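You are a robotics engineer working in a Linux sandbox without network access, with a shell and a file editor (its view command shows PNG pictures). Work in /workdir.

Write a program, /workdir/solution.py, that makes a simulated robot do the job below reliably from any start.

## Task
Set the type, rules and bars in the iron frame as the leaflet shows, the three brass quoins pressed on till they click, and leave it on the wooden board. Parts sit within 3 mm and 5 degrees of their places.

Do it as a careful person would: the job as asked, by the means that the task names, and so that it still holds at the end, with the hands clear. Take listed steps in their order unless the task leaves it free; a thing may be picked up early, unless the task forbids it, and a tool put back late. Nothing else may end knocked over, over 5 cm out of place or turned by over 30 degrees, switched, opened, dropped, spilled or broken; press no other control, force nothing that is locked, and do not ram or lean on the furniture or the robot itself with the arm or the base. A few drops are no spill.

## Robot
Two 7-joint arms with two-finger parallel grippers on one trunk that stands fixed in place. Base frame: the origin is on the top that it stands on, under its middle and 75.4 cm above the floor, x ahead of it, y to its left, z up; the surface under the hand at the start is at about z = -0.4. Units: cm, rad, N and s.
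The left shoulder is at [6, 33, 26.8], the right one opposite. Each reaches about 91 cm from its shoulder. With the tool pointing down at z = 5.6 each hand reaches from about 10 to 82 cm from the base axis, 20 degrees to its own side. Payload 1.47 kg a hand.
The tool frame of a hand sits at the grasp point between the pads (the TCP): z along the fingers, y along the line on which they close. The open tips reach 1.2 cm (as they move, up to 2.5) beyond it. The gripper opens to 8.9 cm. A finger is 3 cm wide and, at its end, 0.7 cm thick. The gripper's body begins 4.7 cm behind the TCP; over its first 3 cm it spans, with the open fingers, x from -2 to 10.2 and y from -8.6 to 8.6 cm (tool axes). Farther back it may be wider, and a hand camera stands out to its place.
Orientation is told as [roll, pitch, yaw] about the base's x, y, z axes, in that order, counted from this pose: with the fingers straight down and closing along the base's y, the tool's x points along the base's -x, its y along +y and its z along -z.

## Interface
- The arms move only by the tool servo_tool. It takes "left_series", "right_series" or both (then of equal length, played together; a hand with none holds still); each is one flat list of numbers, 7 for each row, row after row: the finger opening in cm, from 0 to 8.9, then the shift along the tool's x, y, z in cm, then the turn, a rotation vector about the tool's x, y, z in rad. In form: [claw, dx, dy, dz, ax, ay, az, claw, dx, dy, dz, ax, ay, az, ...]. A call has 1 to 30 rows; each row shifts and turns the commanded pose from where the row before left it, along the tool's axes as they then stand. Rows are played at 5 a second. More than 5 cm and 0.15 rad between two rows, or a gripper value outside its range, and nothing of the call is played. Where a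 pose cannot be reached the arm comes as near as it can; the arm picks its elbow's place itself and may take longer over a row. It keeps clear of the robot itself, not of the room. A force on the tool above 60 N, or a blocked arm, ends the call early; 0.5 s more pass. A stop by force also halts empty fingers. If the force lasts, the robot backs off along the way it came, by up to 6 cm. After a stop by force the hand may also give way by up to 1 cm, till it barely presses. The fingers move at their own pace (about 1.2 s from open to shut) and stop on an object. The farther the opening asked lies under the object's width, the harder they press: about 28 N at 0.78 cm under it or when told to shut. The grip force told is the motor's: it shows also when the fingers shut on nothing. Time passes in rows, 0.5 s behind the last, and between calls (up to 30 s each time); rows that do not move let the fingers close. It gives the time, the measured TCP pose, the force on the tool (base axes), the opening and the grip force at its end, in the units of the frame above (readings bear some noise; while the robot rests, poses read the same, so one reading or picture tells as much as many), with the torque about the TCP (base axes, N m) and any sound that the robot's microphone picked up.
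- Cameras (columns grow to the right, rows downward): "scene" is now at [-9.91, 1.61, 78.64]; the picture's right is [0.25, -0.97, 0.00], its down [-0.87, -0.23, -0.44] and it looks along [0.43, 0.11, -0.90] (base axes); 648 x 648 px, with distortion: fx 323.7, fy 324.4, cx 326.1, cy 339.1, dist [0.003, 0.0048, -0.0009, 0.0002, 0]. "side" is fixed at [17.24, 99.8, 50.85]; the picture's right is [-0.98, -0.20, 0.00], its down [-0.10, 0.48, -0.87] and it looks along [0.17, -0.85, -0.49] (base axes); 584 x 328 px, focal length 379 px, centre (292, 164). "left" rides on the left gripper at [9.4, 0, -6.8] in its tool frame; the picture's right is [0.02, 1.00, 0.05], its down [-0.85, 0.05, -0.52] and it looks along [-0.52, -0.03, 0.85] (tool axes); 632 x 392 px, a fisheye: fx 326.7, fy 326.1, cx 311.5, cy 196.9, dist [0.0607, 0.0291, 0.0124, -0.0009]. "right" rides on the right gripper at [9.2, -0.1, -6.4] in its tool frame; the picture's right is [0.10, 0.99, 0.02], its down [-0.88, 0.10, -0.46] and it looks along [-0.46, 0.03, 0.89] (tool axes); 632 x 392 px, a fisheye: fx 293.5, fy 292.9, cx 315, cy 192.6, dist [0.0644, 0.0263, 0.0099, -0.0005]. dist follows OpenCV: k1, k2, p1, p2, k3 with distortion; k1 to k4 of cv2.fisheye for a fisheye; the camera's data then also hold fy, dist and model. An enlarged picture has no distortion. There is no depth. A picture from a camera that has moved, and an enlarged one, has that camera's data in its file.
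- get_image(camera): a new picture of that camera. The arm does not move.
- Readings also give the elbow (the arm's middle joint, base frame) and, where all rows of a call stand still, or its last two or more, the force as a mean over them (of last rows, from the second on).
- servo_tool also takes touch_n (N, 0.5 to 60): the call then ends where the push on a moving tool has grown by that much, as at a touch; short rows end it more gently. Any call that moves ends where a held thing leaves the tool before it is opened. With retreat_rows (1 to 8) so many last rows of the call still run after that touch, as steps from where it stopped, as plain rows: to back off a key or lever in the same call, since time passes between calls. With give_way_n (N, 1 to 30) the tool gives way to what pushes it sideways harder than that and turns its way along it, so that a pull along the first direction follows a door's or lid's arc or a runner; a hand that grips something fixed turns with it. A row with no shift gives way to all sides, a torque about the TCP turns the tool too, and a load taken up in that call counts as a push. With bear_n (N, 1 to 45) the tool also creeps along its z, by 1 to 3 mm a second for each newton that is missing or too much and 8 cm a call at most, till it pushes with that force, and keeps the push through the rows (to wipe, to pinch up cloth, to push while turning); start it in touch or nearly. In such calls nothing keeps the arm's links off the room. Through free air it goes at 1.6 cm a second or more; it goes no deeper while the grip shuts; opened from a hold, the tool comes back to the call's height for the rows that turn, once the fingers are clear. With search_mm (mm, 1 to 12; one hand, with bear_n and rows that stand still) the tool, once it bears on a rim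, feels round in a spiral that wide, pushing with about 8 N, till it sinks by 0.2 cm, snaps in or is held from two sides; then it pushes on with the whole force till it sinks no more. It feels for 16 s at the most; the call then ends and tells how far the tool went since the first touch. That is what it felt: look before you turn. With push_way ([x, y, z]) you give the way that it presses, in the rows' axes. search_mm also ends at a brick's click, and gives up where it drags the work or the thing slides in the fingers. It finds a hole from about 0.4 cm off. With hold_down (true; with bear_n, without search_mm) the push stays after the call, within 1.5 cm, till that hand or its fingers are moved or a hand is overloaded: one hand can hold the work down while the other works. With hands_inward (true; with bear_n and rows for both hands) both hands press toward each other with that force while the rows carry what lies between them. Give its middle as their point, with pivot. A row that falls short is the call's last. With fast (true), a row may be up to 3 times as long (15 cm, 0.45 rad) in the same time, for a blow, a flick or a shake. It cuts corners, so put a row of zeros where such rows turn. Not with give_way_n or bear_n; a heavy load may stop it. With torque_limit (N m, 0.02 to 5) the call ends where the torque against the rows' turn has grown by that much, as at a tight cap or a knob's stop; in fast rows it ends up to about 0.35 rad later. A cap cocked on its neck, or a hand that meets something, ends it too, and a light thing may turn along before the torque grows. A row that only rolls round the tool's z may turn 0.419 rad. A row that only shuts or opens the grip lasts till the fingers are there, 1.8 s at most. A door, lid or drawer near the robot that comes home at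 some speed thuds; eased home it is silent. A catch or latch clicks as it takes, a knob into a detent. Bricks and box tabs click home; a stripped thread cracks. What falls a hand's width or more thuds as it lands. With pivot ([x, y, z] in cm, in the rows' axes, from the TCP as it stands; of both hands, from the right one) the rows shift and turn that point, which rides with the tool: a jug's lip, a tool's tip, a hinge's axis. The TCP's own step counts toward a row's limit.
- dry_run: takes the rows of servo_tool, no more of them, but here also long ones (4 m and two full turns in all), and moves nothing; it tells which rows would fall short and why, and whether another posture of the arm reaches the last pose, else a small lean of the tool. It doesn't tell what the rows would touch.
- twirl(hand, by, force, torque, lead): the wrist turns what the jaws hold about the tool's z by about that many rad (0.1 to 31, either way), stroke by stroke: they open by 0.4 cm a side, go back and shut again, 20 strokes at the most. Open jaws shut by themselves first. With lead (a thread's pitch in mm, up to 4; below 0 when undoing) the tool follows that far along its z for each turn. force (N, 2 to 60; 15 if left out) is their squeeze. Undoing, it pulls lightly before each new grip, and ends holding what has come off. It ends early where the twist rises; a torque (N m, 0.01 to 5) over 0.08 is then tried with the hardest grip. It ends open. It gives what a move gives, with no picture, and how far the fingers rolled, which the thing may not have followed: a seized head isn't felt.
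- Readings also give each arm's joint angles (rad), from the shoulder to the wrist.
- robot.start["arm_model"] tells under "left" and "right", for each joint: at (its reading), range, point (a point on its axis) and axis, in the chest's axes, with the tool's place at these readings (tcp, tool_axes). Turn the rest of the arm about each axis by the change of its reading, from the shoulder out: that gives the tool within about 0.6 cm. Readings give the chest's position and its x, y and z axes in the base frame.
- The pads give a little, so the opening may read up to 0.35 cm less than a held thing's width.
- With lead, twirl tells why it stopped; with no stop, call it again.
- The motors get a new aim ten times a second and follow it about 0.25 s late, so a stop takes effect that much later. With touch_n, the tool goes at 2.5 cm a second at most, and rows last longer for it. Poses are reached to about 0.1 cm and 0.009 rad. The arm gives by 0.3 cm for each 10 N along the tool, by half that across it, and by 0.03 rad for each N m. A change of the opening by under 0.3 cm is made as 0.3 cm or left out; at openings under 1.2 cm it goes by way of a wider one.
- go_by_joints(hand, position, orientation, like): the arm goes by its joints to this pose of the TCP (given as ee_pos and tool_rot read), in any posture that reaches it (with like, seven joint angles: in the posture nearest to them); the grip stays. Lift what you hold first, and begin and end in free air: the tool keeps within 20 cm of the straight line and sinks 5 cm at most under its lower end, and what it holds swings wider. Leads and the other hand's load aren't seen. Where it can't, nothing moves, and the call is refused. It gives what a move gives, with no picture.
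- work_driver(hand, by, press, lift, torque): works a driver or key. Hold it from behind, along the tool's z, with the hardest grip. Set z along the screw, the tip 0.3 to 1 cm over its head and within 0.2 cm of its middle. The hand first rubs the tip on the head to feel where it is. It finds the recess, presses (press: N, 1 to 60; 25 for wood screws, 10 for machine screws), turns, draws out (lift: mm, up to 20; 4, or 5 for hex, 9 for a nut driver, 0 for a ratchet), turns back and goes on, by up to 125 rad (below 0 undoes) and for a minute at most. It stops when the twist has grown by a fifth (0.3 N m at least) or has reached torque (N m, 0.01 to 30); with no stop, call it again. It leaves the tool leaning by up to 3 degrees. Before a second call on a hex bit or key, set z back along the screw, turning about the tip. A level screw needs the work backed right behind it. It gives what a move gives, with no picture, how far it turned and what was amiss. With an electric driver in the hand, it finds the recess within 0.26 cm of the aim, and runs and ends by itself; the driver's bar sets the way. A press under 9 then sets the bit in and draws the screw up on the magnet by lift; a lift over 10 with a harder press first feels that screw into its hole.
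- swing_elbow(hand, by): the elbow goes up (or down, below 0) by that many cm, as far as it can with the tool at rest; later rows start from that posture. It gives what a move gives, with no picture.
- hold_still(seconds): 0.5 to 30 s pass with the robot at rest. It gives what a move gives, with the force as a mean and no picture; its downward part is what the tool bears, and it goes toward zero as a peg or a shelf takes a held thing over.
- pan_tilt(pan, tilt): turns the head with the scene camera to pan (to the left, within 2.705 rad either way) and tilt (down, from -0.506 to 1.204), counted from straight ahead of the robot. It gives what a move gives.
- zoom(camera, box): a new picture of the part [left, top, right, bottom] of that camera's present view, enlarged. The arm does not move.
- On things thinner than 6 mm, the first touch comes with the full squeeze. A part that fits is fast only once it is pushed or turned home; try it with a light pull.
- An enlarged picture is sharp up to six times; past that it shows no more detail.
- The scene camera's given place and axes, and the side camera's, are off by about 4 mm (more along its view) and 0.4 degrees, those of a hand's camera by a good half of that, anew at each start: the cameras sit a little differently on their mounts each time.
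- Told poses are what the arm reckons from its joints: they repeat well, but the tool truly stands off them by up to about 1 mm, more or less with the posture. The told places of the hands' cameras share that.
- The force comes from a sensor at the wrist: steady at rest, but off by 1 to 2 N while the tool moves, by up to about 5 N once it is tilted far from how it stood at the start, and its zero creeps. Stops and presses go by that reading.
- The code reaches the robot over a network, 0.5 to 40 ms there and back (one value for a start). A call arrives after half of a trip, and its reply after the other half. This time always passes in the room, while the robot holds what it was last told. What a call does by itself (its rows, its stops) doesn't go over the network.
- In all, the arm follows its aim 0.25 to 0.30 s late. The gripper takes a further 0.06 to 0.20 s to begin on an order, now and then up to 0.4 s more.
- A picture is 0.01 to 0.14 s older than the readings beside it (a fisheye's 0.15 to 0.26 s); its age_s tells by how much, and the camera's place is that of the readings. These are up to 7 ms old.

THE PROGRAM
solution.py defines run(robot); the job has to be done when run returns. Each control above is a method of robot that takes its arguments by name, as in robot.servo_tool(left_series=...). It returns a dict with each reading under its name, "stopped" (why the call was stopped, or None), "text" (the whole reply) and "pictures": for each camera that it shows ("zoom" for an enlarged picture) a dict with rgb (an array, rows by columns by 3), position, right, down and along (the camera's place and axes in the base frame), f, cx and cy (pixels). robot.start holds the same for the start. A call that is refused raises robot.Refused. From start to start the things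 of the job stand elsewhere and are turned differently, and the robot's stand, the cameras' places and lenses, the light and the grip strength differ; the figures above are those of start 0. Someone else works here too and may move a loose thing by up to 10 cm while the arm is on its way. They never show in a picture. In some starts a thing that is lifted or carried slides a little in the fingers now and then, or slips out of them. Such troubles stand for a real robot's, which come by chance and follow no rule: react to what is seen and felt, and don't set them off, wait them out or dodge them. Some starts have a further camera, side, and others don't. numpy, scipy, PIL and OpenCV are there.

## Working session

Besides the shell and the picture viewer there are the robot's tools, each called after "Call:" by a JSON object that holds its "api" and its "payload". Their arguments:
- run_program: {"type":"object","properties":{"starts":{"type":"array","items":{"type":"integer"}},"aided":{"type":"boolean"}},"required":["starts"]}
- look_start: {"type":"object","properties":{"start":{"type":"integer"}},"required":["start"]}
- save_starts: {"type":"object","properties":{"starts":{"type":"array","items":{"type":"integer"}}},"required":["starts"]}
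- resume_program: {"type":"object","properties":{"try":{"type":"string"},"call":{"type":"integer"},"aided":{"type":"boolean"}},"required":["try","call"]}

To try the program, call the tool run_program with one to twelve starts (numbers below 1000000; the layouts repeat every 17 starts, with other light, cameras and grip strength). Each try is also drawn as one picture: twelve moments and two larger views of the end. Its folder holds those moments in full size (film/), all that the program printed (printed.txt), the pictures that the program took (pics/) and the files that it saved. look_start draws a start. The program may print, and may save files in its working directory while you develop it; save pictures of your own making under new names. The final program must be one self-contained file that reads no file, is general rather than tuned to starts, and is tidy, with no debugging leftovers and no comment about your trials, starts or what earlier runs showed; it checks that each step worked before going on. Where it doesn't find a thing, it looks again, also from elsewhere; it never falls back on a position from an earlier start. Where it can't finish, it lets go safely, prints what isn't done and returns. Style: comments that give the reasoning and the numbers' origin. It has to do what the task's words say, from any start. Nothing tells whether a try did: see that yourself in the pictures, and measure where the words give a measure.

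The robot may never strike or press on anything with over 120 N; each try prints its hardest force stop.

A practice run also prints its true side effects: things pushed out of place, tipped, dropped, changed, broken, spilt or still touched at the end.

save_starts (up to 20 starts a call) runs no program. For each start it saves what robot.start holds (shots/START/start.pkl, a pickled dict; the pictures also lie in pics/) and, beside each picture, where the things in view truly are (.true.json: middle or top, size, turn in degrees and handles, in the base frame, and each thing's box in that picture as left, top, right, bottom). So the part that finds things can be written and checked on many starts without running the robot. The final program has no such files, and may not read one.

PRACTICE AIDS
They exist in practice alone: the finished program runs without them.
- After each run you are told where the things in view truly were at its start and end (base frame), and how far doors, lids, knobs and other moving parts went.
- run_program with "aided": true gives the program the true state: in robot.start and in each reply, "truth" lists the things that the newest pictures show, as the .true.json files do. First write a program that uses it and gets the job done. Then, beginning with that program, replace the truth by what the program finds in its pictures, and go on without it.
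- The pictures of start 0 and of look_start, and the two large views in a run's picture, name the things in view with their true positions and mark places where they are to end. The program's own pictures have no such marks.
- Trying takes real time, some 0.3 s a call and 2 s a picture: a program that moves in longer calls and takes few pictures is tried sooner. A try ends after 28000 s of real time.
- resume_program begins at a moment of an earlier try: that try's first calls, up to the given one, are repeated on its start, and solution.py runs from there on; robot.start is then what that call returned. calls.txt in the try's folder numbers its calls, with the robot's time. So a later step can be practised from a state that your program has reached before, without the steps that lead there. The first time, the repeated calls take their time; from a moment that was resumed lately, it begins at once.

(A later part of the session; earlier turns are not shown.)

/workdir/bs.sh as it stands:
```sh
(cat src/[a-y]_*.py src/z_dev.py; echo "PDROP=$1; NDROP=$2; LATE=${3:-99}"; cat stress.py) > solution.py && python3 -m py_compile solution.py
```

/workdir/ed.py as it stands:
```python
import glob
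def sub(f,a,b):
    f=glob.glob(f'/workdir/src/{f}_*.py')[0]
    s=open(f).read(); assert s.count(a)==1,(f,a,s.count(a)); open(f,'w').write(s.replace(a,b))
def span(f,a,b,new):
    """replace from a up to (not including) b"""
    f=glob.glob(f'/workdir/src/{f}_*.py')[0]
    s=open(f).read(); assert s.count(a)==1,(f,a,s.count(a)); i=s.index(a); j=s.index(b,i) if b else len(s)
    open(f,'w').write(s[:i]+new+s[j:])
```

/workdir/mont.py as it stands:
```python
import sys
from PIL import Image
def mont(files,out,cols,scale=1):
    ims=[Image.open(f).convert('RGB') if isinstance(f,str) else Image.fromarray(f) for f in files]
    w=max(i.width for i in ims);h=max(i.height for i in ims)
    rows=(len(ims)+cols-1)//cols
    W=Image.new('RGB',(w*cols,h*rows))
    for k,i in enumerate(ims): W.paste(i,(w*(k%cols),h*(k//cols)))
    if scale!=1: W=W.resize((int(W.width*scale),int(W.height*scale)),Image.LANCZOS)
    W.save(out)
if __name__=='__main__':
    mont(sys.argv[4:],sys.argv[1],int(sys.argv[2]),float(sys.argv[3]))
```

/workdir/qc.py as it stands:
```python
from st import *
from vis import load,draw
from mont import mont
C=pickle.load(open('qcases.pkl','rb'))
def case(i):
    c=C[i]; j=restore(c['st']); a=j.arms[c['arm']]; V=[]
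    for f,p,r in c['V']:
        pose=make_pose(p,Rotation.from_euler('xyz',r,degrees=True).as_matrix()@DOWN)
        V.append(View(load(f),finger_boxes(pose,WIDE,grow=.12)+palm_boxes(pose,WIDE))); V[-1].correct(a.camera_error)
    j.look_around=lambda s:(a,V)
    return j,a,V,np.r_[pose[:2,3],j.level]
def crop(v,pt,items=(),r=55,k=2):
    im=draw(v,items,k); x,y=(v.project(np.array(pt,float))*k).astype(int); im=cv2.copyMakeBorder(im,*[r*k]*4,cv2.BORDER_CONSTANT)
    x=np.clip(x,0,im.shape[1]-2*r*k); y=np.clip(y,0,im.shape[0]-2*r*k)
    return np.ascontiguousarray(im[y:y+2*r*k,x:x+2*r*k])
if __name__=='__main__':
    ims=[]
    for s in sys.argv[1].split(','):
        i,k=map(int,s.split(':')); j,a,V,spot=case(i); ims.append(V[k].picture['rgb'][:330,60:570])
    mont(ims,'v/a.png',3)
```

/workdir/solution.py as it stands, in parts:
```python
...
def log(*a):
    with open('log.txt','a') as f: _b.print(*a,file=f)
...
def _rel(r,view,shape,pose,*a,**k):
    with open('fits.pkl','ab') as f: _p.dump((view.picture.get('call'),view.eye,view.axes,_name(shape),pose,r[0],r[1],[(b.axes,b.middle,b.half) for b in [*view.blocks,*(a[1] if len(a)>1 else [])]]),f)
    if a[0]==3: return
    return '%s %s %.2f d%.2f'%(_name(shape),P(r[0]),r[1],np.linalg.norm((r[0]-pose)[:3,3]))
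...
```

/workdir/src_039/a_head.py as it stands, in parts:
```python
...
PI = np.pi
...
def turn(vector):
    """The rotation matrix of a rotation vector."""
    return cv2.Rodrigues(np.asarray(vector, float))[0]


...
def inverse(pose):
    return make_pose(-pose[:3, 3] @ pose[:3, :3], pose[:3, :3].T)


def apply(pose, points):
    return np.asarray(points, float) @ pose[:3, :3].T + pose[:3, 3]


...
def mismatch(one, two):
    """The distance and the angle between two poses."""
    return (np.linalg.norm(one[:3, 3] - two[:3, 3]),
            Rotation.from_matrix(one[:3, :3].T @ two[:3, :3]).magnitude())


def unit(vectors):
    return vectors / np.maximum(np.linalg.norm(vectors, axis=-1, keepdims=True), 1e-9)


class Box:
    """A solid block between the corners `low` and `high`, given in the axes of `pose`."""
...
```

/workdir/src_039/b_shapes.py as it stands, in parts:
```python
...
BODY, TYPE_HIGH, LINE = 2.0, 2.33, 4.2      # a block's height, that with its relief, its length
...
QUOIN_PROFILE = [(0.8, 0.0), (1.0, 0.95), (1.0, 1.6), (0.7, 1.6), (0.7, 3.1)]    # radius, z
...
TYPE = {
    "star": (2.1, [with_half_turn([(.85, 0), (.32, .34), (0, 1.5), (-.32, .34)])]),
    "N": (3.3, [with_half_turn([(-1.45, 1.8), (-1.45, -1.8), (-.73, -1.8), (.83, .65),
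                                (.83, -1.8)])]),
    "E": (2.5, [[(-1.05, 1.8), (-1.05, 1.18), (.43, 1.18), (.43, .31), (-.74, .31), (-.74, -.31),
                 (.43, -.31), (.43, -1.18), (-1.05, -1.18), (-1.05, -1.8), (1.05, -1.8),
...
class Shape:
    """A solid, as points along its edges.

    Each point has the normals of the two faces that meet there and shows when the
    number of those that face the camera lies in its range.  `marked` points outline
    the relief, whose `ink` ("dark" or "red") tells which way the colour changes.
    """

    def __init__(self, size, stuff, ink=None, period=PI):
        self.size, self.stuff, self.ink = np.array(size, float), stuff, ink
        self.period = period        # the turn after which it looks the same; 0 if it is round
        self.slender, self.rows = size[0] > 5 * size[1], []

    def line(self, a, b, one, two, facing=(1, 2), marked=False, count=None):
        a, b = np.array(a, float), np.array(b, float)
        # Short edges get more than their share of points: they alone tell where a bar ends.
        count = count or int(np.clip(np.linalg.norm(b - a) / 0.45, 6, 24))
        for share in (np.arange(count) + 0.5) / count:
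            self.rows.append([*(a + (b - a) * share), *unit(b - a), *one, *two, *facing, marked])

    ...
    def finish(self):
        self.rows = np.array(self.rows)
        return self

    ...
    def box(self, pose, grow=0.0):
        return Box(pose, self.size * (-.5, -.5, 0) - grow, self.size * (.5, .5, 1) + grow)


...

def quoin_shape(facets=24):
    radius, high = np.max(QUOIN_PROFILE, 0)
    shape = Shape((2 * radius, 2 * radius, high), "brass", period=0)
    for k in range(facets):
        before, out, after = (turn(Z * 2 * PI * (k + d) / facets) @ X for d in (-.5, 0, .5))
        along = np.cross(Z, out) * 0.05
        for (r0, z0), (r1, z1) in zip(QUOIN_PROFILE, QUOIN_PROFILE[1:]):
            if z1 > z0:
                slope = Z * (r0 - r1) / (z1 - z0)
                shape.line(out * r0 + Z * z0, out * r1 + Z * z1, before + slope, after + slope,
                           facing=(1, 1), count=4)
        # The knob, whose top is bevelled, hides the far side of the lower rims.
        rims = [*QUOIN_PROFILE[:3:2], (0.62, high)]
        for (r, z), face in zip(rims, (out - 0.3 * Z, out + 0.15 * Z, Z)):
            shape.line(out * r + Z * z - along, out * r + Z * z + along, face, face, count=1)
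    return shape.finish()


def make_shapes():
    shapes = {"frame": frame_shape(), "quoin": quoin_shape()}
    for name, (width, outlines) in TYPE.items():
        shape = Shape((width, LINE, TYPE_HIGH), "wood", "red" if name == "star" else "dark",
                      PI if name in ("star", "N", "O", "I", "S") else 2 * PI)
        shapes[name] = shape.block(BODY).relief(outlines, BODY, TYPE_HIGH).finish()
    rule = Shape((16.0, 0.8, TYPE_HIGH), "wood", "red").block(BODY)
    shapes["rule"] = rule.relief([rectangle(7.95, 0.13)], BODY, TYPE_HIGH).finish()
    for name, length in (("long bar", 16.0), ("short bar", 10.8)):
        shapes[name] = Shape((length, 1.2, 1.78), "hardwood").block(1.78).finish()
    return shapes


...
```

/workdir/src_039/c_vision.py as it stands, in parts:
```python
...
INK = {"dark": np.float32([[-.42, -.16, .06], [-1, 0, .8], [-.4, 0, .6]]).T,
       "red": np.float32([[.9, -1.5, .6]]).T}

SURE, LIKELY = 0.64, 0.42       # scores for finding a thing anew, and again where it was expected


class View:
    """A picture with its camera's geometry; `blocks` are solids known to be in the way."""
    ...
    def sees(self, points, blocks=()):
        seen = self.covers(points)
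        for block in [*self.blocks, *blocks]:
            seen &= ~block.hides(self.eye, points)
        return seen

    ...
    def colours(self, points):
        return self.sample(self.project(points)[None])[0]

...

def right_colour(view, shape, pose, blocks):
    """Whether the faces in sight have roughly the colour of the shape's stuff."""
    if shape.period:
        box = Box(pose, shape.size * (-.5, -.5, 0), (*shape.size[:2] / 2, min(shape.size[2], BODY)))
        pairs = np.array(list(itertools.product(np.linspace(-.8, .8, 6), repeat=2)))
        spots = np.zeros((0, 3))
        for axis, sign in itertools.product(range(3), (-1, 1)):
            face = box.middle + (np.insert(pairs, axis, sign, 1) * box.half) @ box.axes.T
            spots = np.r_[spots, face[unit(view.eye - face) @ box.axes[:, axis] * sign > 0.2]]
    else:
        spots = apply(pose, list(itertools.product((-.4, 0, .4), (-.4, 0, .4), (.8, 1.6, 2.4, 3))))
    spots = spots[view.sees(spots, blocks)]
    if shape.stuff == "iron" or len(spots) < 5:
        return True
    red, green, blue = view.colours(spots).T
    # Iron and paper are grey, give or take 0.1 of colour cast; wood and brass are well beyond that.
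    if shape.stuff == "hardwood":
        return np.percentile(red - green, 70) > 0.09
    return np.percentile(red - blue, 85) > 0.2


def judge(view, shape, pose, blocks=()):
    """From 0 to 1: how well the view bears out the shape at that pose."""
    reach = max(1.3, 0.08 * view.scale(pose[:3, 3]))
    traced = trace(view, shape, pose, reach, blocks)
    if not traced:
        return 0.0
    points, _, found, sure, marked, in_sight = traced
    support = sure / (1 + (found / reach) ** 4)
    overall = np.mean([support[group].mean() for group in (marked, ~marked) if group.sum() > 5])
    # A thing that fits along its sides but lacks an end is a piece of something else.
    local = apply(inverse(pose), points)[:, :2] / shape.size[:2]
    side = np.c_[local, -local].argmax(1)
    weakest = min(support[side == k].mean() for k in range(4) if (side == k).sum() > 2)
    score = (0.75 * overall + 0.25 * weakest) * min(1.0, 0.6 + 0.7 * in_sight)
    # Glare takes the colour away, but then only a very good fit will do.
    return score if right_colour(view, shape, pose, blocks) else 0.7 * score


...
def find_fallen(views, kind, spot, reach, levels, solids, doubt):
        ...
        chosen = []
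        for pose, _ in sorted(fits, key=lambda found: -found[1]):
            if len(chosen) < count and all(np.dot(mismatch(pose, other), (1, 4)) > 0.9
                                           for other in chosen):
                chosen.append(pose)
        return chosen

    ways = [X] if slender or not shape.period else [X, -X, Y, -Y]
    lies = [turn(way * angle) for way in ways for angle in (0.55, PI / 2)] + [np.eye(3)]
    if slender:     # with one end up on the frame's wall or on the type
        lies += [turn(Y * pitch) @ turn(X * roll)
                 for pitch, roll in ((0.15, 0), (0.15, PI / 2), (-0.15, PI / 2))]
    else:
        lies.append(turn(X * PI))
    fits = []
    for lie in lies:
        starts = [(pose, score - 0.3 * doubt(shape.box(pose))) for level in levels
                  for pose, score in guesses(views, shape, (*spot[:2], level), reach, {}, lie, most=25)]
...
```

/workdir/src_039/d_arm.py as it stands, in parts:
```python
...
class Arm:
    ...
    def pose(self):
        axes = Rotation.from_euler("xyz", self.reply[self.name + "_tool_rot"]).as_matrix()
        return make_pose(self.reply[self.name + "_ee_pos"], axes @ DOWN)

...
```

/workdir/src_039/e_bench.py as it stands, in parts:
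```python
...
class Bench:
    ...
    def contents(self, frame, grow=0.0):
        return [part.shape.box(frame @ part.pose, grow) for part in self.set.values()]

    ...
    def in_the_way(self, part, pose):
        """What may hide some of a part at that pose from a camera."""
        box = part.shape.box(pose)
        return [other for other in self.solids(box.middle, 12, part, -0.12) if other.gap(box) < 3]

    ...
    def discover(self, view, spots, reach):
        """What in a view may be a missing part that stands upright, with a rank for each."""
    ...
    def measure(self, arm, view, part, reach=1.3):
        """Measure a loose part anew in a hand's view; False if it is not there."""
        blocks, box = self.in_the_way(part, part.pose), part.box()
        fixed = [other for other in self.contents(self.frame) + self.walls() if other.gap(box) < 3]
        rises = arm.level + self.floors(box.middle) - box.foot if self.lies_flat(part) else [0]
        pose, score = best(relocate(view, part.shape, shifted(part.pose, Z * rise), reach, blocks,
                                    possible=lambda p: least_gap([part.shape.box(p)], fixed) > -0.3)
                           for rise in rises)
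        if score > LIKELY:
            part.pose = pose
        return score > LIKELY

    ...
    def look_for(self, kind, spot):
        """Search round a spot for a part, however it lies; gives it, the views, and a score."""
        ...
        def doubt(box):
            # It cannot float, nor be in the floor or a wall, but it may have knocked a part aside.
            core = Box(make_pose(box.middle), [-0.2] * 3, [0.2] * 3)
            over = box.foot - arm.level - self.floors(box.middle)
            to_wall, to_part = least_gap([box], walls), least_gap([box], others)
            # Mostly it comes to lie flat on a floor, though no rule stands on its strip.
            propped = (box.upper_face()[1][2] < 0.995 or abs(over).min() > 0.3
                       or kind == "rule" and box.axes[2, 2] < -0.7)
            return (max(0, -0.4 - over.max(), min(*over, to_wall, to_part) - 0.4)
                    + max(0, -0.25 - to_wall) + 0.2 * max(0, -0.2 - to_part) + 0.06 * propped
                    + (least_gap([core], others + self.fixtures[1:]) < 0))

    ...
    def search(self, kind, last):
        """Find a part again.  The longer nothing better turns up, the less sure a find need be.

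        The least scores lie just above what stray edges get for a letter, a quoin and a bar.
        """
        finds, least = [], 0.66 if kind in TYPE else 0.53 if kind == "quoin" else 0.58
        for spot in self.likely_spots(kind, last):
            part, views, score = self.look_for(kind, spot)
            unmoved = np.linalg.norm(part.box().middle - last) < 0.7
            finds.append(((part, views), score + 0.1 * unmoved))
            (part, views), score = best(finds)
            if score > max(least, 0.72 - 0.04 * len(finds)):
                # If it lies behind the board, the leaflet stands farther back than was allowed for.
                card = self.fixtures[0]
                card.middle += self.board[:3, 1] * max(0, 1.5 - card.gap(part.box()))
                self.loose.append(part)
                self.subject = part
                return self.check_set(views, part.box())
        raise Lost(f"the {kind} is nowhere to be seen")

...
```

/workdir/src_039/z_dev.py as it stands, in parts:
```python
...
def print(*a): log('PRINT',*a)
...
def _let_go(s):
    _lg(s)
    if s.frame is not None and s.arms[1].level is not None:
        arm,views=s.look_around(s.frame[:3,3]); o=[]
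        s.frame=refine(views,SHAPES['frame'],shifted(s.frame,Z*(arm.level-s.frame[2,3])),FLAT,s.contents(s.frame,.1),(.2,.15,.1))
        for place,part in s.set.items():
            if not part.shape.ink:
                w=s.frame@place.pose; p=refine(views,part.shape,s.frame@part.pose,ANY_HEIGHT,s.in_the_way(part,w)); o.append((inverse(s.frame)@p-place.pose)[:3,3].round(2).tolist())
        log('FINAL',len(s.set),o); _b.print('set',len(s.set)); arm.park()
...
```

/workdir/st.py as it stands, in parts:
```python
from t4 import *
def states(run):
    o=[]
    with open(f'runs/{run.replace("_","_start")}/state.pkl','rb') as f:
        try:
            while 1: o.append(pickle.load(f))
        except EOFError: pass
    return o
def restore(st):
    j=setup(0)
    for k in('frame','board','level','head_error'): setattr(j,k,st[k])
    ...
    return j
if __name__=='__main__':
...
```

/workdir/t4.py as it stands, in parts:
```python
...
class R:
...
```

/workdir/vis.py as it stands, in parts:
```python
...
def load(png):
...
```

View /workdir/v/a.png

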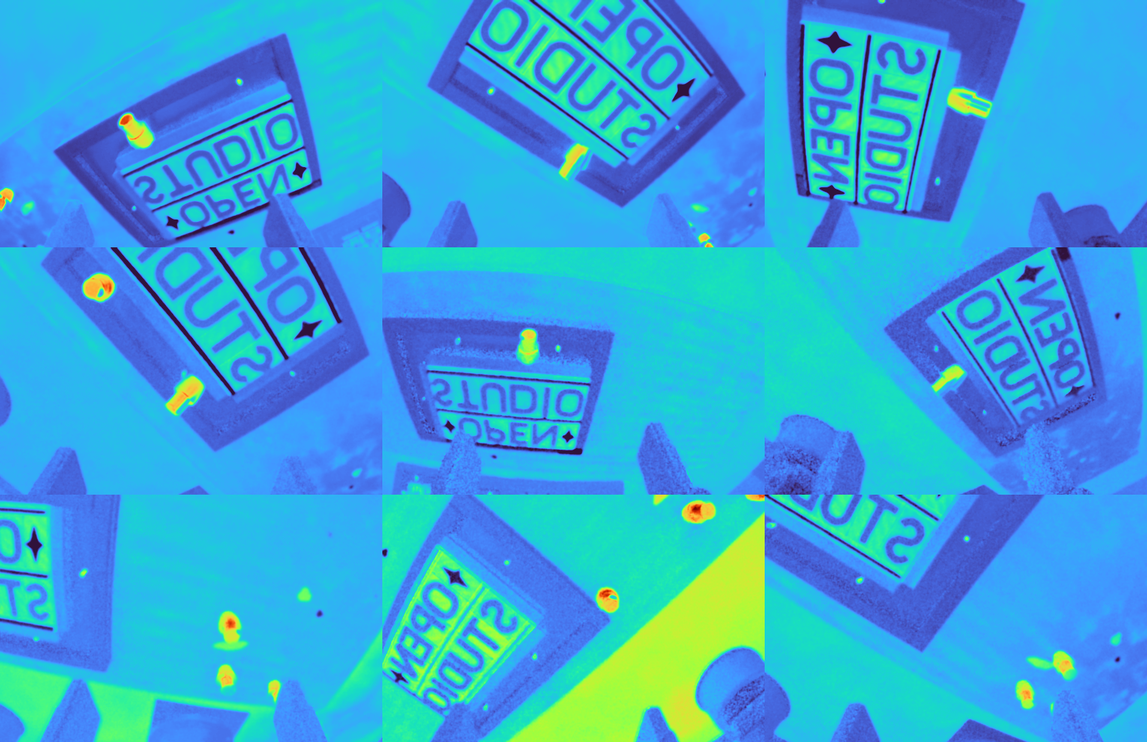

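```bash
cd /workdir && cat > e1.py <<'EOF'
from ed import *
span('b','def quoin_shape(','def make_shapes','''class Quoin(Shape):
    """A round solid.  What is marked is its outline, where the brass ends against other things."""

    def __init__(self, facets=24):
        radius, high = np.max(QUOIN_PROFILE, 0)
        super().__init__((2 * radius, 2 * radius, high), "brass", "yellow", period=0)
        for k in range(facets):
            before, out, after = (turn(Z * 2 * PI * (k + d) / facets) @ X for d in (-.5, 0, .5))
            along = np.cross(Z, out) * 0.05
            for (r0, z0), (r1, z1) in zip(QUOIN_PROFILE, QUOIN_PROFILE[1:]):
                if z1 > z0:
                    slope = Z * (r0 - r1) / (z1 - z0)
                    self.line(out * r0 + Z * z0, out * r1 + Z * z1, before + slope, after + slope,
                              facing=(1, 1), count=4)
            for r, z in (*QUOIN_PROFILE[:3:2], (0.62, high)):       # the knob's top is bevelled
                self.line(out * r + Z * z - along, out * r + Z * z + along, Z, -Z, count=1)
        self.finish()

    def edges(self, pose, eye):
        """Each sight line is followed, to see where it runs through the solid, 1 mm deep or more."""
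        points, ways, _ = super().edges(pose, eye)
        sights, steps = unit(eye - points), np.linspace(-2.8, 2.8, 24)
        x, y, z = apply(inverse(pose), points + steps[:, None, None] * sights).T
        radii, heights = np.transpose(QUOIN_PROFILE)
        inside = np.hypot(x, y) < np.interp(z, 0.1 + 0.93 * heights, radii, 0, 0) - 0.1
        inward = apply(pose, Z * self.size[2] / 2) - points
        ways *= np.copysign(1, (np.cross(sights, ways) * inward).sum(1, keepdims=True))
        seen = ~inside[:, steps > 0].any(1)
        return points[seen], ways[seen], ~inside[seen].any(1)


''')
sub('b','"quoin": quoin_shape()','"quoin": Quoin()')
sub('b','''whose `ink` ("dark" or "red") tells''','''whose `ink` tells''')
sub('c','''       "red": np.float32([[.9, -1.5, .6]]).T}''','''       "red": np.float32([[.9, -1.5, .6]]).T,
       "yellow": np.float32([[-.15, .65, -.5], [.1, .4, -.35]]).T}''')
sub('z',"if not part.shape.ink:","if part.shape.stuff!='wood':")
EOF
python3 e1.py; cat t4.py | head -20; cat > q3.py <<'EOF'
from qc import *
ims=[]; R={}
for i in eval(sys.argv[1]):
    j,a,V,spot=case(i); t=time.time()
    qs=[p for p in j.loose if p.kind=='quoin']; old=np.array(C[i]['old'][:3],float)
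    # the quoin in question is the one nearest to the frame
    if qs: j.loose.remove(min(qs,key=lambda p:mismatch(p.pose,j.frame)[0]))
    part,_,sc=j.look_for('quoin',spot); R[i]=part.pose
    bl=j.in_the_way(part,part.pose)
    print(i,C[i]['name'],'t%s/%s > t%.0f/%.2f d%.1f'%(*C[i]['old'][3:],np.degrees(np.arccos(np.clip(part.pose[2,2],-1,1))),sc,np.linalg.norm(part.pose[:3,3]-old)),[round(judge(v,part.shape,part.pose,bl),2) for v in V].__repr__().replace('np.float64',''),'%.0fs'%(time.time()-t),flush=True)
    ims+=[crop(v,part.box().middle,[('quoin',part.pose)],42) for v in V]
mont(ims,'v/a.png',9); pickle.dump(R,open('qres.pkl','wb'))
EOF
OMP_NUM_THREADS=1 python3 q3.py 22,26,44,48,51,60,68,75,12,15,11,72
```

```text
import pickle,time,glob,sys
for f in sorted(glob.glob('src/[a-y]_*.py')): exec(open(f).read())
from truths import truth
def log(*a): pass
def nm(t): return {'star ornament':'star','wooden rule':'rule','iron frame':'frame'}.get(t['name'],t['name'][-1].upper())
Arm.park=Arm.unwind=lambda *a:None
class R:
    Refused=KeyError
    def dry_run(s,**k): assert len(list(k.values())[0])<=210; return {'text':''}
def setup(s):
    r=R(); r.start=pickle.load(open(f'shots/{s}/start.pkl','rb')); j=Job(r)
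    for t in truth(s):
        if 'centre' not in t: continue
        p=flat_pose(*t['centre'][:2],t['foot_top_z'][0],np.radians(t['yaw']))
        if nm(t)=='frame': j.frame=p; j.level=p[2,3]
        else: j.loose.append(Part(nm(t),p))
    j.board=j.frame@flat_pose(0,2,0)
    j.fixtures=[Box(j.board @ make_pose((0, 16.5, 0), turn(-X * 0.25)), (-27, 0, -2), (27, 50, 45)),Box(np.eye(4), (-9, -3, 7), (7, 3, 30)), Box(np.eye(4), (-7, -5.5, -2), (5.5, 5.5, 9))]
    for a in j.arms: a.fixtures=j.fixtures; a.level=j.level
    return j
22 038_257@608 t69/0.46 > t70/0.40 d0.1 [(0.63), (0.36), (0.41)] 30s
26 038_257@684 t143/0.50 > t90/0.34 d10.7 [(0.06), (0.4), (0.11)] 25s
44 038_259@822 t158/0.43 > t54/0.51 d2.2 [(0.61), (0.5), (0.57)] 29s
48 038_259@927 t98/0.38 > t62/0.46 d10.8 [(0.62), (0.45), (0.44)] 31s
51 038_261@681 t70/0.59 > t70/0.47 d0.1 [(0.7), (0.4), (0.53)] 31s
60 038_261@1021 t109/0.42 > t70/0.51 d8.8 [(0.73), (0.4), (0.55)] 30s
68 038_261@1364 t90/0.58 > t90/0.32 d0.0 [(0.23), (0.42), (0.23)] 25s
75 038_270@714 t102/0.36 > t90/0.39 d2.0 [(0.12), (0.48), (0.17)] 30s
12 036_245@825 t180/0.63 > t0/0.59 d3.1 [(0.5), (0.59), (0.65)] 32s
15 036_254@1052 t90/0.59 > t90/0.45 d0.1 [(0.32), (0.41), (0.37)] 33s
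11 035_204@617 t0/0.82 > t0/0.63 d0.0 [(0.37), (0.58), (0.73)] 31s
72 038_270@616 t0/0.67 > t0/0.51 d0.0 [(0.63), (0.59), 0.0] 29s
```

View /workdir/v/a.png

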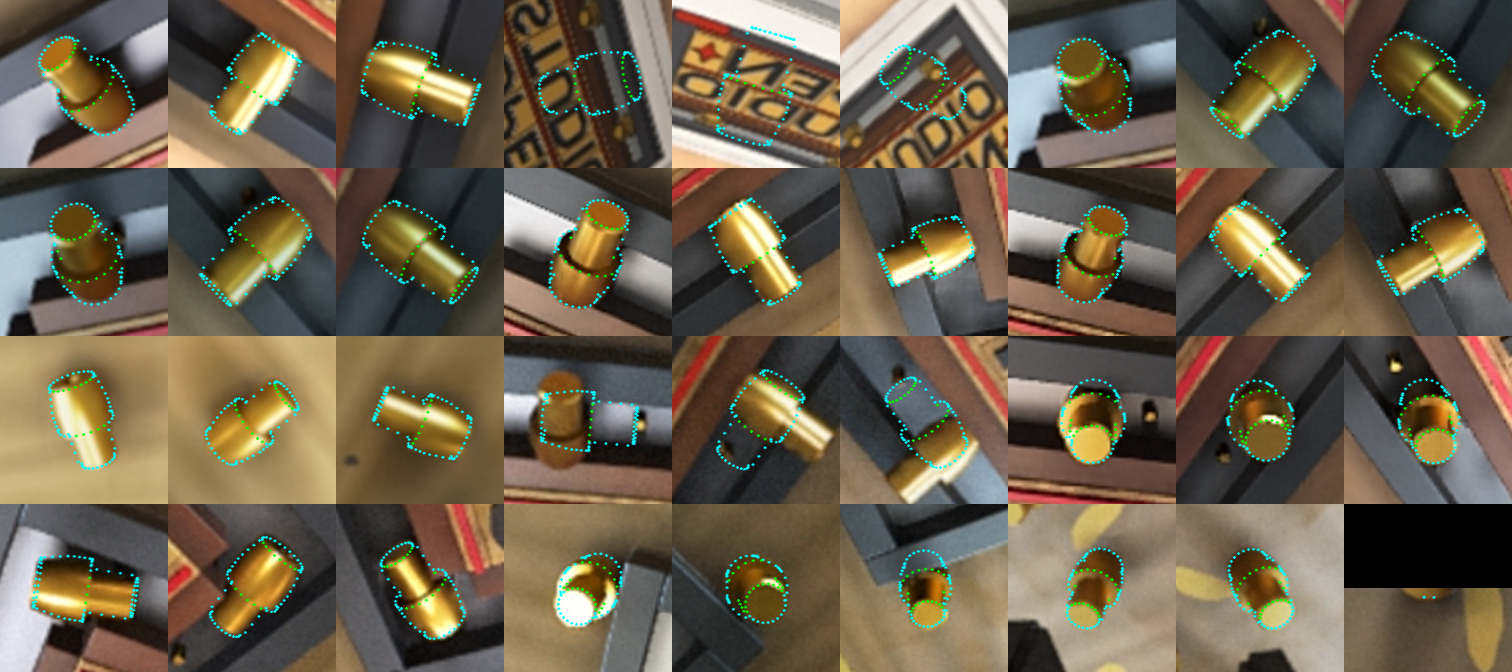

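```bash
cd /workdir && cp src_039/b_shapes.py src_039/c_vision.py src/ && cat > e1.py <<'EOF'
from ed import *
span('c','def right_colour(','def judge(','''def right_colour(view, shape, pose, blocks):
    """Whether a block's faces in sight have roughly the colour of its stuff."""
    box = Box(pose, shape.size * (-.5, -.5, 0), (*shape.size[:2] / 2, min(shape.size[2], BODY)))
    pairs = np.array(list(itertools.product(np.linspace(-.8, .8, 6), repeat=2)))
    spots = np.zeros((0, 3))
    for axis, sign in itertools.product(range(3), (-1, 1)):
        face = box.middle + (np.insert(pairs, axis, sign, 1) * box.half) @ box.axes.T
        spots = np.r_[spots, face[unit(view.eye - face) @ box.axes[:, axis] * sign > 0.2]]
    spots = spots[view.sees(spots, blocks)]
    if shape.stuff == "iron" or len(spots) < 5:
        return True
    red, green, blue = view.colours(spots).T
    # Iron and paper are grey, give or take 0.1 of colour cast; wood is well beyond that.
    if shape.stuff == "hardwood":
        return np.percentile(red - green, 70) > 0.09
    return np.percentile(red - blue, 85) > 0.2


def brassiness(view, shape, pose, blocks):
    """From 0 to 1: how much of a quoin's area is yellower than what lies round it."""
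    middle, axis = apply(pose, Z * shape.size[2] / 2), pose[:3, 2]
    sight = unit(middle - view.eye)
    aside = unit(np.cross(sight, axis + 1e-6))
    radii, heights = np.transpose(QUOIN_PROFILE)
    up, out = np.mgrid[0.2:3:0.3, -0.7:0.8:0.35].reshape(2, -1, 1)
    spots = pose[:3, 3] + up * axis + out * np.interp(up, heights, radii) * aside
    spots = spots[view.sees(spots - 0.7 * sight, blocks)]
    if len(spots) < 5:
        return 0.0
    angles = np.linspace(0, 2 * PI, 24)[:, None]
    ring = middle + 2.2 * (np.cos(angles) * aside + np.sin(angles) * np.cross(sight, aside))
    excess = view.colours(spots) @ YELLOW - np.percentile(view.colours(ring) @ YELLOW, 75)
    return np.clip(excess / 0.3, 0, 1).mean()


''')
sub('c','''    # Glare takes the colour away, but then''','''    if shape.stuff == "brass":      # it mirrors its surroundings, which blurs its edges
        return 0.8 * score + 0.3 * brassiness(view, shape, pose, blocks)
    # Glare takes the colour away, but then''')
sub('c','''
SURE, LIKELY =''','''YELLOW = np.float32([-.3, 1.3, -1])     # by these weights, brass is some 0.4 yellower than wood

SURE, LIKELY =''')
EOF
python3 e1.py; sed -i "s/^mont(ims,'v\/a.png',9).*/mont(ims,'v\/%s.png'%(sys.argv+['a'])[2],9)/" q3.py; (OMP_NUM_THREADS=1 python3 q3.py 22,44,48,51,60,68,75,12,15,11,72,41,14,17,0 a > v/q_a.txt &  OMP_NUM_THREADS=1 python3 q3.py 26,27,28,29,30,31,35,40,78,80,82,84,86,45,46 b > v/q_b.txt; wait); cat v/q_a.txt v/q_b.txt | tr -d '()'
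```

```text
22 038_257@608 t69/0.46 > t64/0.59 d0.1 [0.79, 0.59, 0.61] 25s
44 038_259@822 t158/0.43 > t53/0.77 d2.2 [0.87, 0.81, 0.82] 26s
48 038_259@927 t98/0.38 > t61/0.72 d10.9 [0.85, 0.67, 0.77] 26s
51 038_261@681 t70/0.59 > t70/0.69 d0.0 [0.97, 0.6, 0.76] 26s
60 038_261@1021 t109/0.42 > t70/0.67 d8.8 [0.99, 0.55, 0.72] 25s
68 038_261@1364 t90/0.58 > t90/0.68 d0.0 [0.42, 0.8, 0.66] 22s
75 038_270@714 t102/0.36 > t123/0.56 d3.8 [0.82, 0.41, 0.53] 24s
12 036_245@825 t180/0.63 > t0/0.87 d3.1 [0.66, 0.91, 0.94] 25s
15 036_254@1052 t90/0.59 > t90/0.75 d0.1 [0.73, 0.7, 0.6] 25s
11 035_204@617 t0/0.82 > t0/0.88 d0.0 [0.67, 0.77, 0.94] 25s
72 038_270@616 t0/0.67 > t0/0.77 d0.0 [0.97, 0.95, 0.0] 23s
41 038_259@670 t1/0.65 > t1/0.79 d0.1 [0.78, 0.88, 0.86] 27s
14 036_247@727 t46/0.68 > t45/0.73 d0.1 [0.83, 0.79, 0.73] 27s
17 036_254@1152 t90/0.66 > t90/0.79 d0.0 [0.76, 0.66, 0.73] 26s
0 026_172@1296 t90/0.69 > t90/0.67 d0.0 [0.48, 0.62, 0.43] 23s
26 038_257@684 t143/0.50 > t161/0.47 d0.7 [0.57, 0.58, 0.35] 22s
27 038_257@730 t135/0.42 > t168/0.40 d1.2 [0.12, 0.62, 0.47] 25s
28 038_257@736 t34/0.47 > t129/0.45 d3.4 [0.73, 0.0, 0.57] 19s
29 038_257@746 t106/0.41 > t45/0.36 d1.1 [0.44, 0.48, 0.24] 23s
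30 038_257@759 t65/0.45 > t66/0.60 d0.1 [0.64, 0.54, 0.72] 26s
31 038_257@768 t167/0.29 > t168/0.41 d4.3 [0.98, 0.13, 0.13] 23s
35 038_257@814 t90/0.24 > t67/0.77 d25.9 [0.87, 0.75, 0.88] 24s
40 038_257@864 t90/0.35 > t90/0.27 d0.1 [0.0, 0.1, 0.23] 18s
78 038_270@786 t90/0.26 > t70/0.58 d27.6 [0.96, 0.0, 0.75] 23s
80 038_270@805 t33/0.29 > t61/0.48 d38.1 [0.83, 0.0, 0.52] 21s
82 038_270@821 t100/0.34 > t100/0.33 d2.4 [0.29, 0.38, 0.44] 25s
84 038_270@839 t134/0.51 > t58/0.45 d4.8 [0.63, 0.0, 0.65] 20s
86 038_270@852 t90/0.30 > t90/0.28 d22.2 [0.16, 0.26, 0.33] 23s
45 038_259@868 t50/0.59 > t51/0.74 d0.0 [0.81, 0.76, 0.82] 26s
46 038_259@874 t15/0.34 > t79/0.34 d1.0 [0.41, 0.24, 0.47] 25s
```

```bash
cd /workdir && python3 mont.py v/c.png 1 0.8 v/a.png v/b.png
```

```text
(no output)
```

View /workdir/v/c.png

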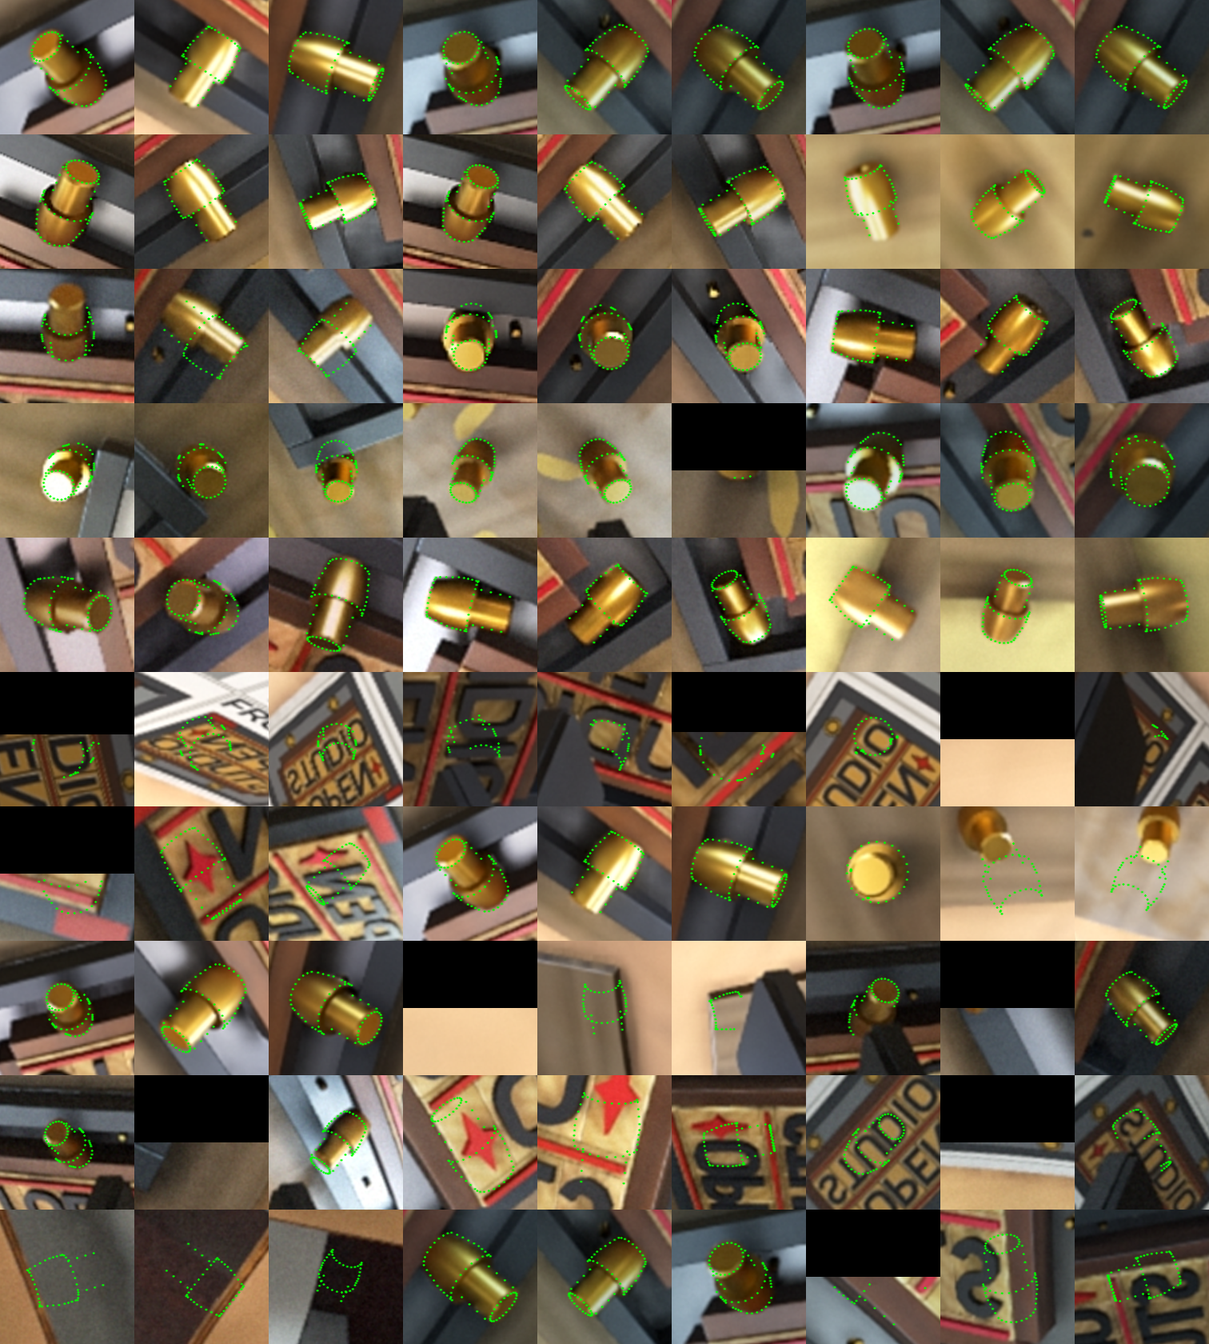

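```bash
cd /workdir && cat > e1.py <<'EOF'
from ed import *
sub('c','''    lies = [turn(way * angle) for way in ways for angle in (0.55, PI / 2)] + [np.eye(3)]
''','''    leans = (0.55, PI / 2) if shape.period else (0.55, 1.05, PI / 2)
    lies = [turn(way * lean) for way in ways for lean in leans] + [np.eye(3)]
''')
sub('e','''        The least scores lie just above what stray edges get for a letter, a quoin and a bar.
''','''        The least scores lie just above what stray edges get for a letter, and for the rest.
''')
sub('e','''0.66 if kind in TYPE else 0.53 if kind == "quoin" else 0.58''','''0.66 if kind in TYPE else 0.58''')
EOF
python3 e1.py; grep -l "survey" t*.py; grep -n "survey" t*.py | cut -c1-220; ls shots | tr '\n' ' '; OMP_NUM_THREADS=1 timeout 200 python3 q3.py 75,22,14 a | tr -d '()'
```

```text
t6.py
t6.py:1:"""survey regression on saved head pictures"""
t6.py:8:    t0=time.time(); j.survey(views); bad=[];err=[]
0 1 10 1000 11 12 13 14 15 16 17 18 19 2 2001 23 25 29 3 30 30002 32 33 34 35 4 400003 5 51 55555 6 7 77777 8 88888 9 99999 75 038_270@714 t102/0.36 > t64/0.56 d2.7 [0.82, 0.55, 0.78] 26s
22 038_257@608 t69/0.46 > t63/0.62 d0.2 [0.76, 0.62, 0.63] 29s
14 036_247@727 t46/0.68 > t45/0.73 d0.1 [0.83, 0.79, 0.73] 28s
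```

```bash
cd /workdir && cat > e1.py <<'EOF'
from ed import *
sub('e','''                    + max(0, -0.25 - to_wall) + 0.2 * max(0, -0.2 - to_part) + 0.06 * propped
''','''                    + max(0, -play - to_wall) + 0.2 * max(0, -play - to_part) + 0.06 * propped
''')
sub('e','''self.contents(self.frame)

        def doubt(box):''','''self.contents(self.frame)
        play = 0.55 if kind == "quoin" else 0.25    # a quoin's knob is 3 mm slimmer than its block

        def doubt(box):''')
EOF
python3 e1.py; cat t6.py
```

```text
"""survey regression on saved head pictures"""
from t4 import *
from vis import load
import sys
def test(s,files,mids):
    j=setup(s); T=j.loose; j.loose=[]; j.hand_views=lambda:[]
    views=[(View(load(f)),[(x,m+y) for x in (12,38) for y in (-11,11)],13) for f,m in zip(files,mids)]
    t0=time.time(); j.survey(views); bad=[];err=[]
    for p in j.loose:
        if p.kind in TYPE:
            d=[np.linalg.norm((p.pose-t.pose)[:2,3]) for t in T if t.kind==p.kind and abs(wrap(yaw_of(p.pose)-yaw_of(t.pose),p.shape.period))<.1]
            if min(d,default=9)>1.2: bad.append((p.kind,p.pose[:2,3].round().tolist()))
            else: err.append(min(d))
    print(s,round(time.time()-t0),j.head_error.round(2),'missing',list(j.missing().elements()),'bad',bad,np.percentile(err,[50,100]).round(2),flush=True)
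    return j,views
if __name__=='__main__':
    from vis import draw
    from mont import mont
    ims=[]
    for s in (0,1,2,4,5,7,8,10,12,16):
        j,v=test(s,[f'runs/006_start{s}/pics/00{k}_zoom.png' for k in (7,6,8)],(0,38,-38))
```

```bash
cd /workdir && cat > q4.py <<'EOF'
"""quoin survey regression: scores of true and false quoins in the head's views"""
from st import *
from vis import load
for run in sorted(glob.glob(sys.argv[1])):
    r=run[5:].replace('_start','_'); j=restore(states(r)[0][1]); Q=[p for p in j.loose if p.kind=='quoin']
    j.loose=[p for p in j.loose if p.kind!='quoin']; j.missing=lambda:Counter(quoin=3)
    files=sorted(glob.glob(run+'/pics/0*_zoom.png'))[:3]; SURE=.5
    views=[(View(load(f)),[(x,m+y) for x in (12,38) for y in (-11,11)],13) for f,m in zip(files,(0,38,-38))]
    for v in views: v[0].eye+=j.head_error
    F=[(s-.04,p) for v in views for s,p,_ in j.discover(*v)]
    d=lambda p,q:mismatch(p.pose,q.pose)[0]
    true=[max([(s,d(p,q)) for s,p in F if d(p,q)<1.6],default=(0,0)) for q in Q]
    false=max([s for s,p in F if min([d(p,q) for q in Q],default=9)>1.6],default=0)
    print(r[4:],' '.join('%.2f/%.1f'%t for t in true),'F%.2f'%false,flush=True)
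EOF
(OMP_NUM_THREADS=1 timeout 500 python3 q4.py 'runs/03[15]_start*' > v/q_a.txt 2>&1 & OMP_NUM_THREADS=1 timeout 500 python3 q4.py 'runs/03[689]_start*' > v/q_b.txt 2>&1; wait); paste v/q_a.txt v/q_b.txt
```

```text
189 1.01/0.0 1.00/0.0 0.98/0.0 F0.00	238 0.72/0.0 0.68/0.0 0.00/0.0 F0.00
191 1.01/0.0 0.97/0.0 0.97/0.0 F0.00	239 1.01/0.0 0.98/0.0 0.00/0.0 F0.00
192 1.01/0.0 0.99/0.0 0.93/0.0 F0.00	241 0.82/0.0 1.00/0.0 0.90/0.0 F0.00
193 0.81/0.0 0.79/0.0 0.82/0.0 F0.00	243 1.01/0.0 1.01/0.1 0.94/0.1 F0.00
195 0.79/0.0 0.79/0.0 0.81/0.0 F0.00	245 0.86/0.0 0.78/0.0 0.88/0.0 F0.00
197 0.89/0.0 0.99/0.0 0.99/0.0 F0.00	247 1.01/0.0 0.87/0.0 0.83/0.0 F0.00
199 0.83/0.0 0.98/0.0 0.93/0.0 F0.00	248 0.84/0.0 0.94/0.0 0.96/0.0 F0.00
201 0.88/0.0 1.01/0.0 0.97/0.0 F0.00	250 0.89/0.0 0.99/0.0 0.97/0.0 F0.00
202 0.85/0.0 1.00/0.0 0.94/0.0 F0.00	252 0.96/0.0 0.88/0.0 1.01/0.0 F0.00
203 0.77/0.0 0.75/0.0 0.79/0.0 F0.00	254 0.81/0.0 0.78/0.0 0.80/0.0 F0.00
204 0.85/0.0 0.82/0.0 0.82/0.0 F0.00	257 1.03/0.0 1.01/0.0 1.01/0.0 F0.00
205 0.00/0.0 0.00/0.0 0.00/0.0 F0.00	259 1.05/0.0 0.97/0.0 0.95/0.0 F0.00
207 0.88/0.0 0.81/0.0 1.01/0.0 F0.00	261 0.76/0.0 0.76/0.0 0.76/0.0 F0.00
208 1.00/0.0 1.03/0.0 0.96/0.0 F0.00	263 0.81/0.0 0.76/0.0 0.74/0.0 F0.00
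211 0.79/0.0 0.86/0.0 0.71/0.0 F0.00	266 1.02/0.0 0.74/0.2 0.80/0.2 F0.00
213 0.83/0.0 0.89/0.0 1.00/0.0 F0.00	270 1.00/0.0 0.86/0.0 0.85/0.0 F0.00
215 0.86/0.0 0.89/0.0 0.98/0.0 F0.00	266 1.00/0.0 0.80/0.3 0.73/0.2 F0.00
217 1.01/0.3 0.82/0.2 0.78/0.0 F0.00	271 0.65/0.0 0.65/0.0 0.00/0.0 F0.00
223 1.02/0.0 1.00/0.0 1.00/0.0 F0.00	
227 0.83/0.0 0.83/0.0 0.96/0.0 F0.00	
229 0.79/0.0 0.80/0.0 0.78/0.0 F0.00	
236 0.90/0.0 1.02/0.0 0.00/0.0 F0.00	
```

```bash
cd /workdir && sed 's|^from vis import load|from vis import load\ns_=open("src_039/c_vision.py").read(); exec(s_[s_.index("def right_colour"):s_.index("def in_sight")],sys.modules["t4"].__dict__)|' q4.py > q5.py; for r in 035_start205 035_start236 036_start238 036_start239 039_start271; do OMP_NUM_THREADS=1 python3 q5.py runs/$r; done
```

```text
205 0.00/0.0 0.00/0.0 0.00/0.0 F0.00
236 0.91/0.0 0.91/0.0 0.00/0.0 F0.00
238 0.73/0.0 0.69/0.0 0.00/0.0 F0.00
239 0.90/0.0 0.87/0.0 0.00/0.0 F0.00
271 0.73/0.0 0.70/0.0 0.69/0.0 F0.00
```

```bash
cd /workdir && cat > e1.py <<'EOF'
from ed import *
sub('c','return 0.8 * score + 0.3 * brassiness','return 0.85 * score + 0.3 * brassiness')
EOF
python3 e1.py; cat bs.sh b.sh; cat > bf.sh <<'EOF'
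cat src/[a-y]_*.py | grep -v '^ *log(\|^ *_rel(' | python3 -c "
import sys,re
s=sys.stdin.read().rstrip()+'\n'
s=re.sub(r'\n+(# -{20,})',r'\n\n\n\1',s)
open('solution.py','w').write(s)"
EOF
sh bf.sh; python3 -m py_compile solution.py; grep -n "log(\|_rel" solution.py; awk 'length>100' solution.py | wc -l; awk '{print length}' solution.py | sort -n | tail -3; wc -l solution.py
```

```text
(cat src/[a-y]_*.py src/z_dev.py; echo "PDROP=$1; NDROP=$2; LATE=${3:-99}"; cat stress.py) > solution.py && python3 -m py_compile solution.py
cat src/[a-y]_*.py src/z_dev.py > solution.py && python3 -m py_compile solution.py
317:        self.log = np.log(cv2.GaussianBlur(np.float32(picture["rgb"]), (0, 0), 0.7) + 20)
36
108
108
109
2139 solution.py
```

```bash
cd /workdir && sh bs.sh "{'type':0,'rule':0,'long bar':0,'short bar':0,'quoin':.7}" 1 7 && rm -rf src_040 && cp -r src src_040
```

```text
(no output)
```

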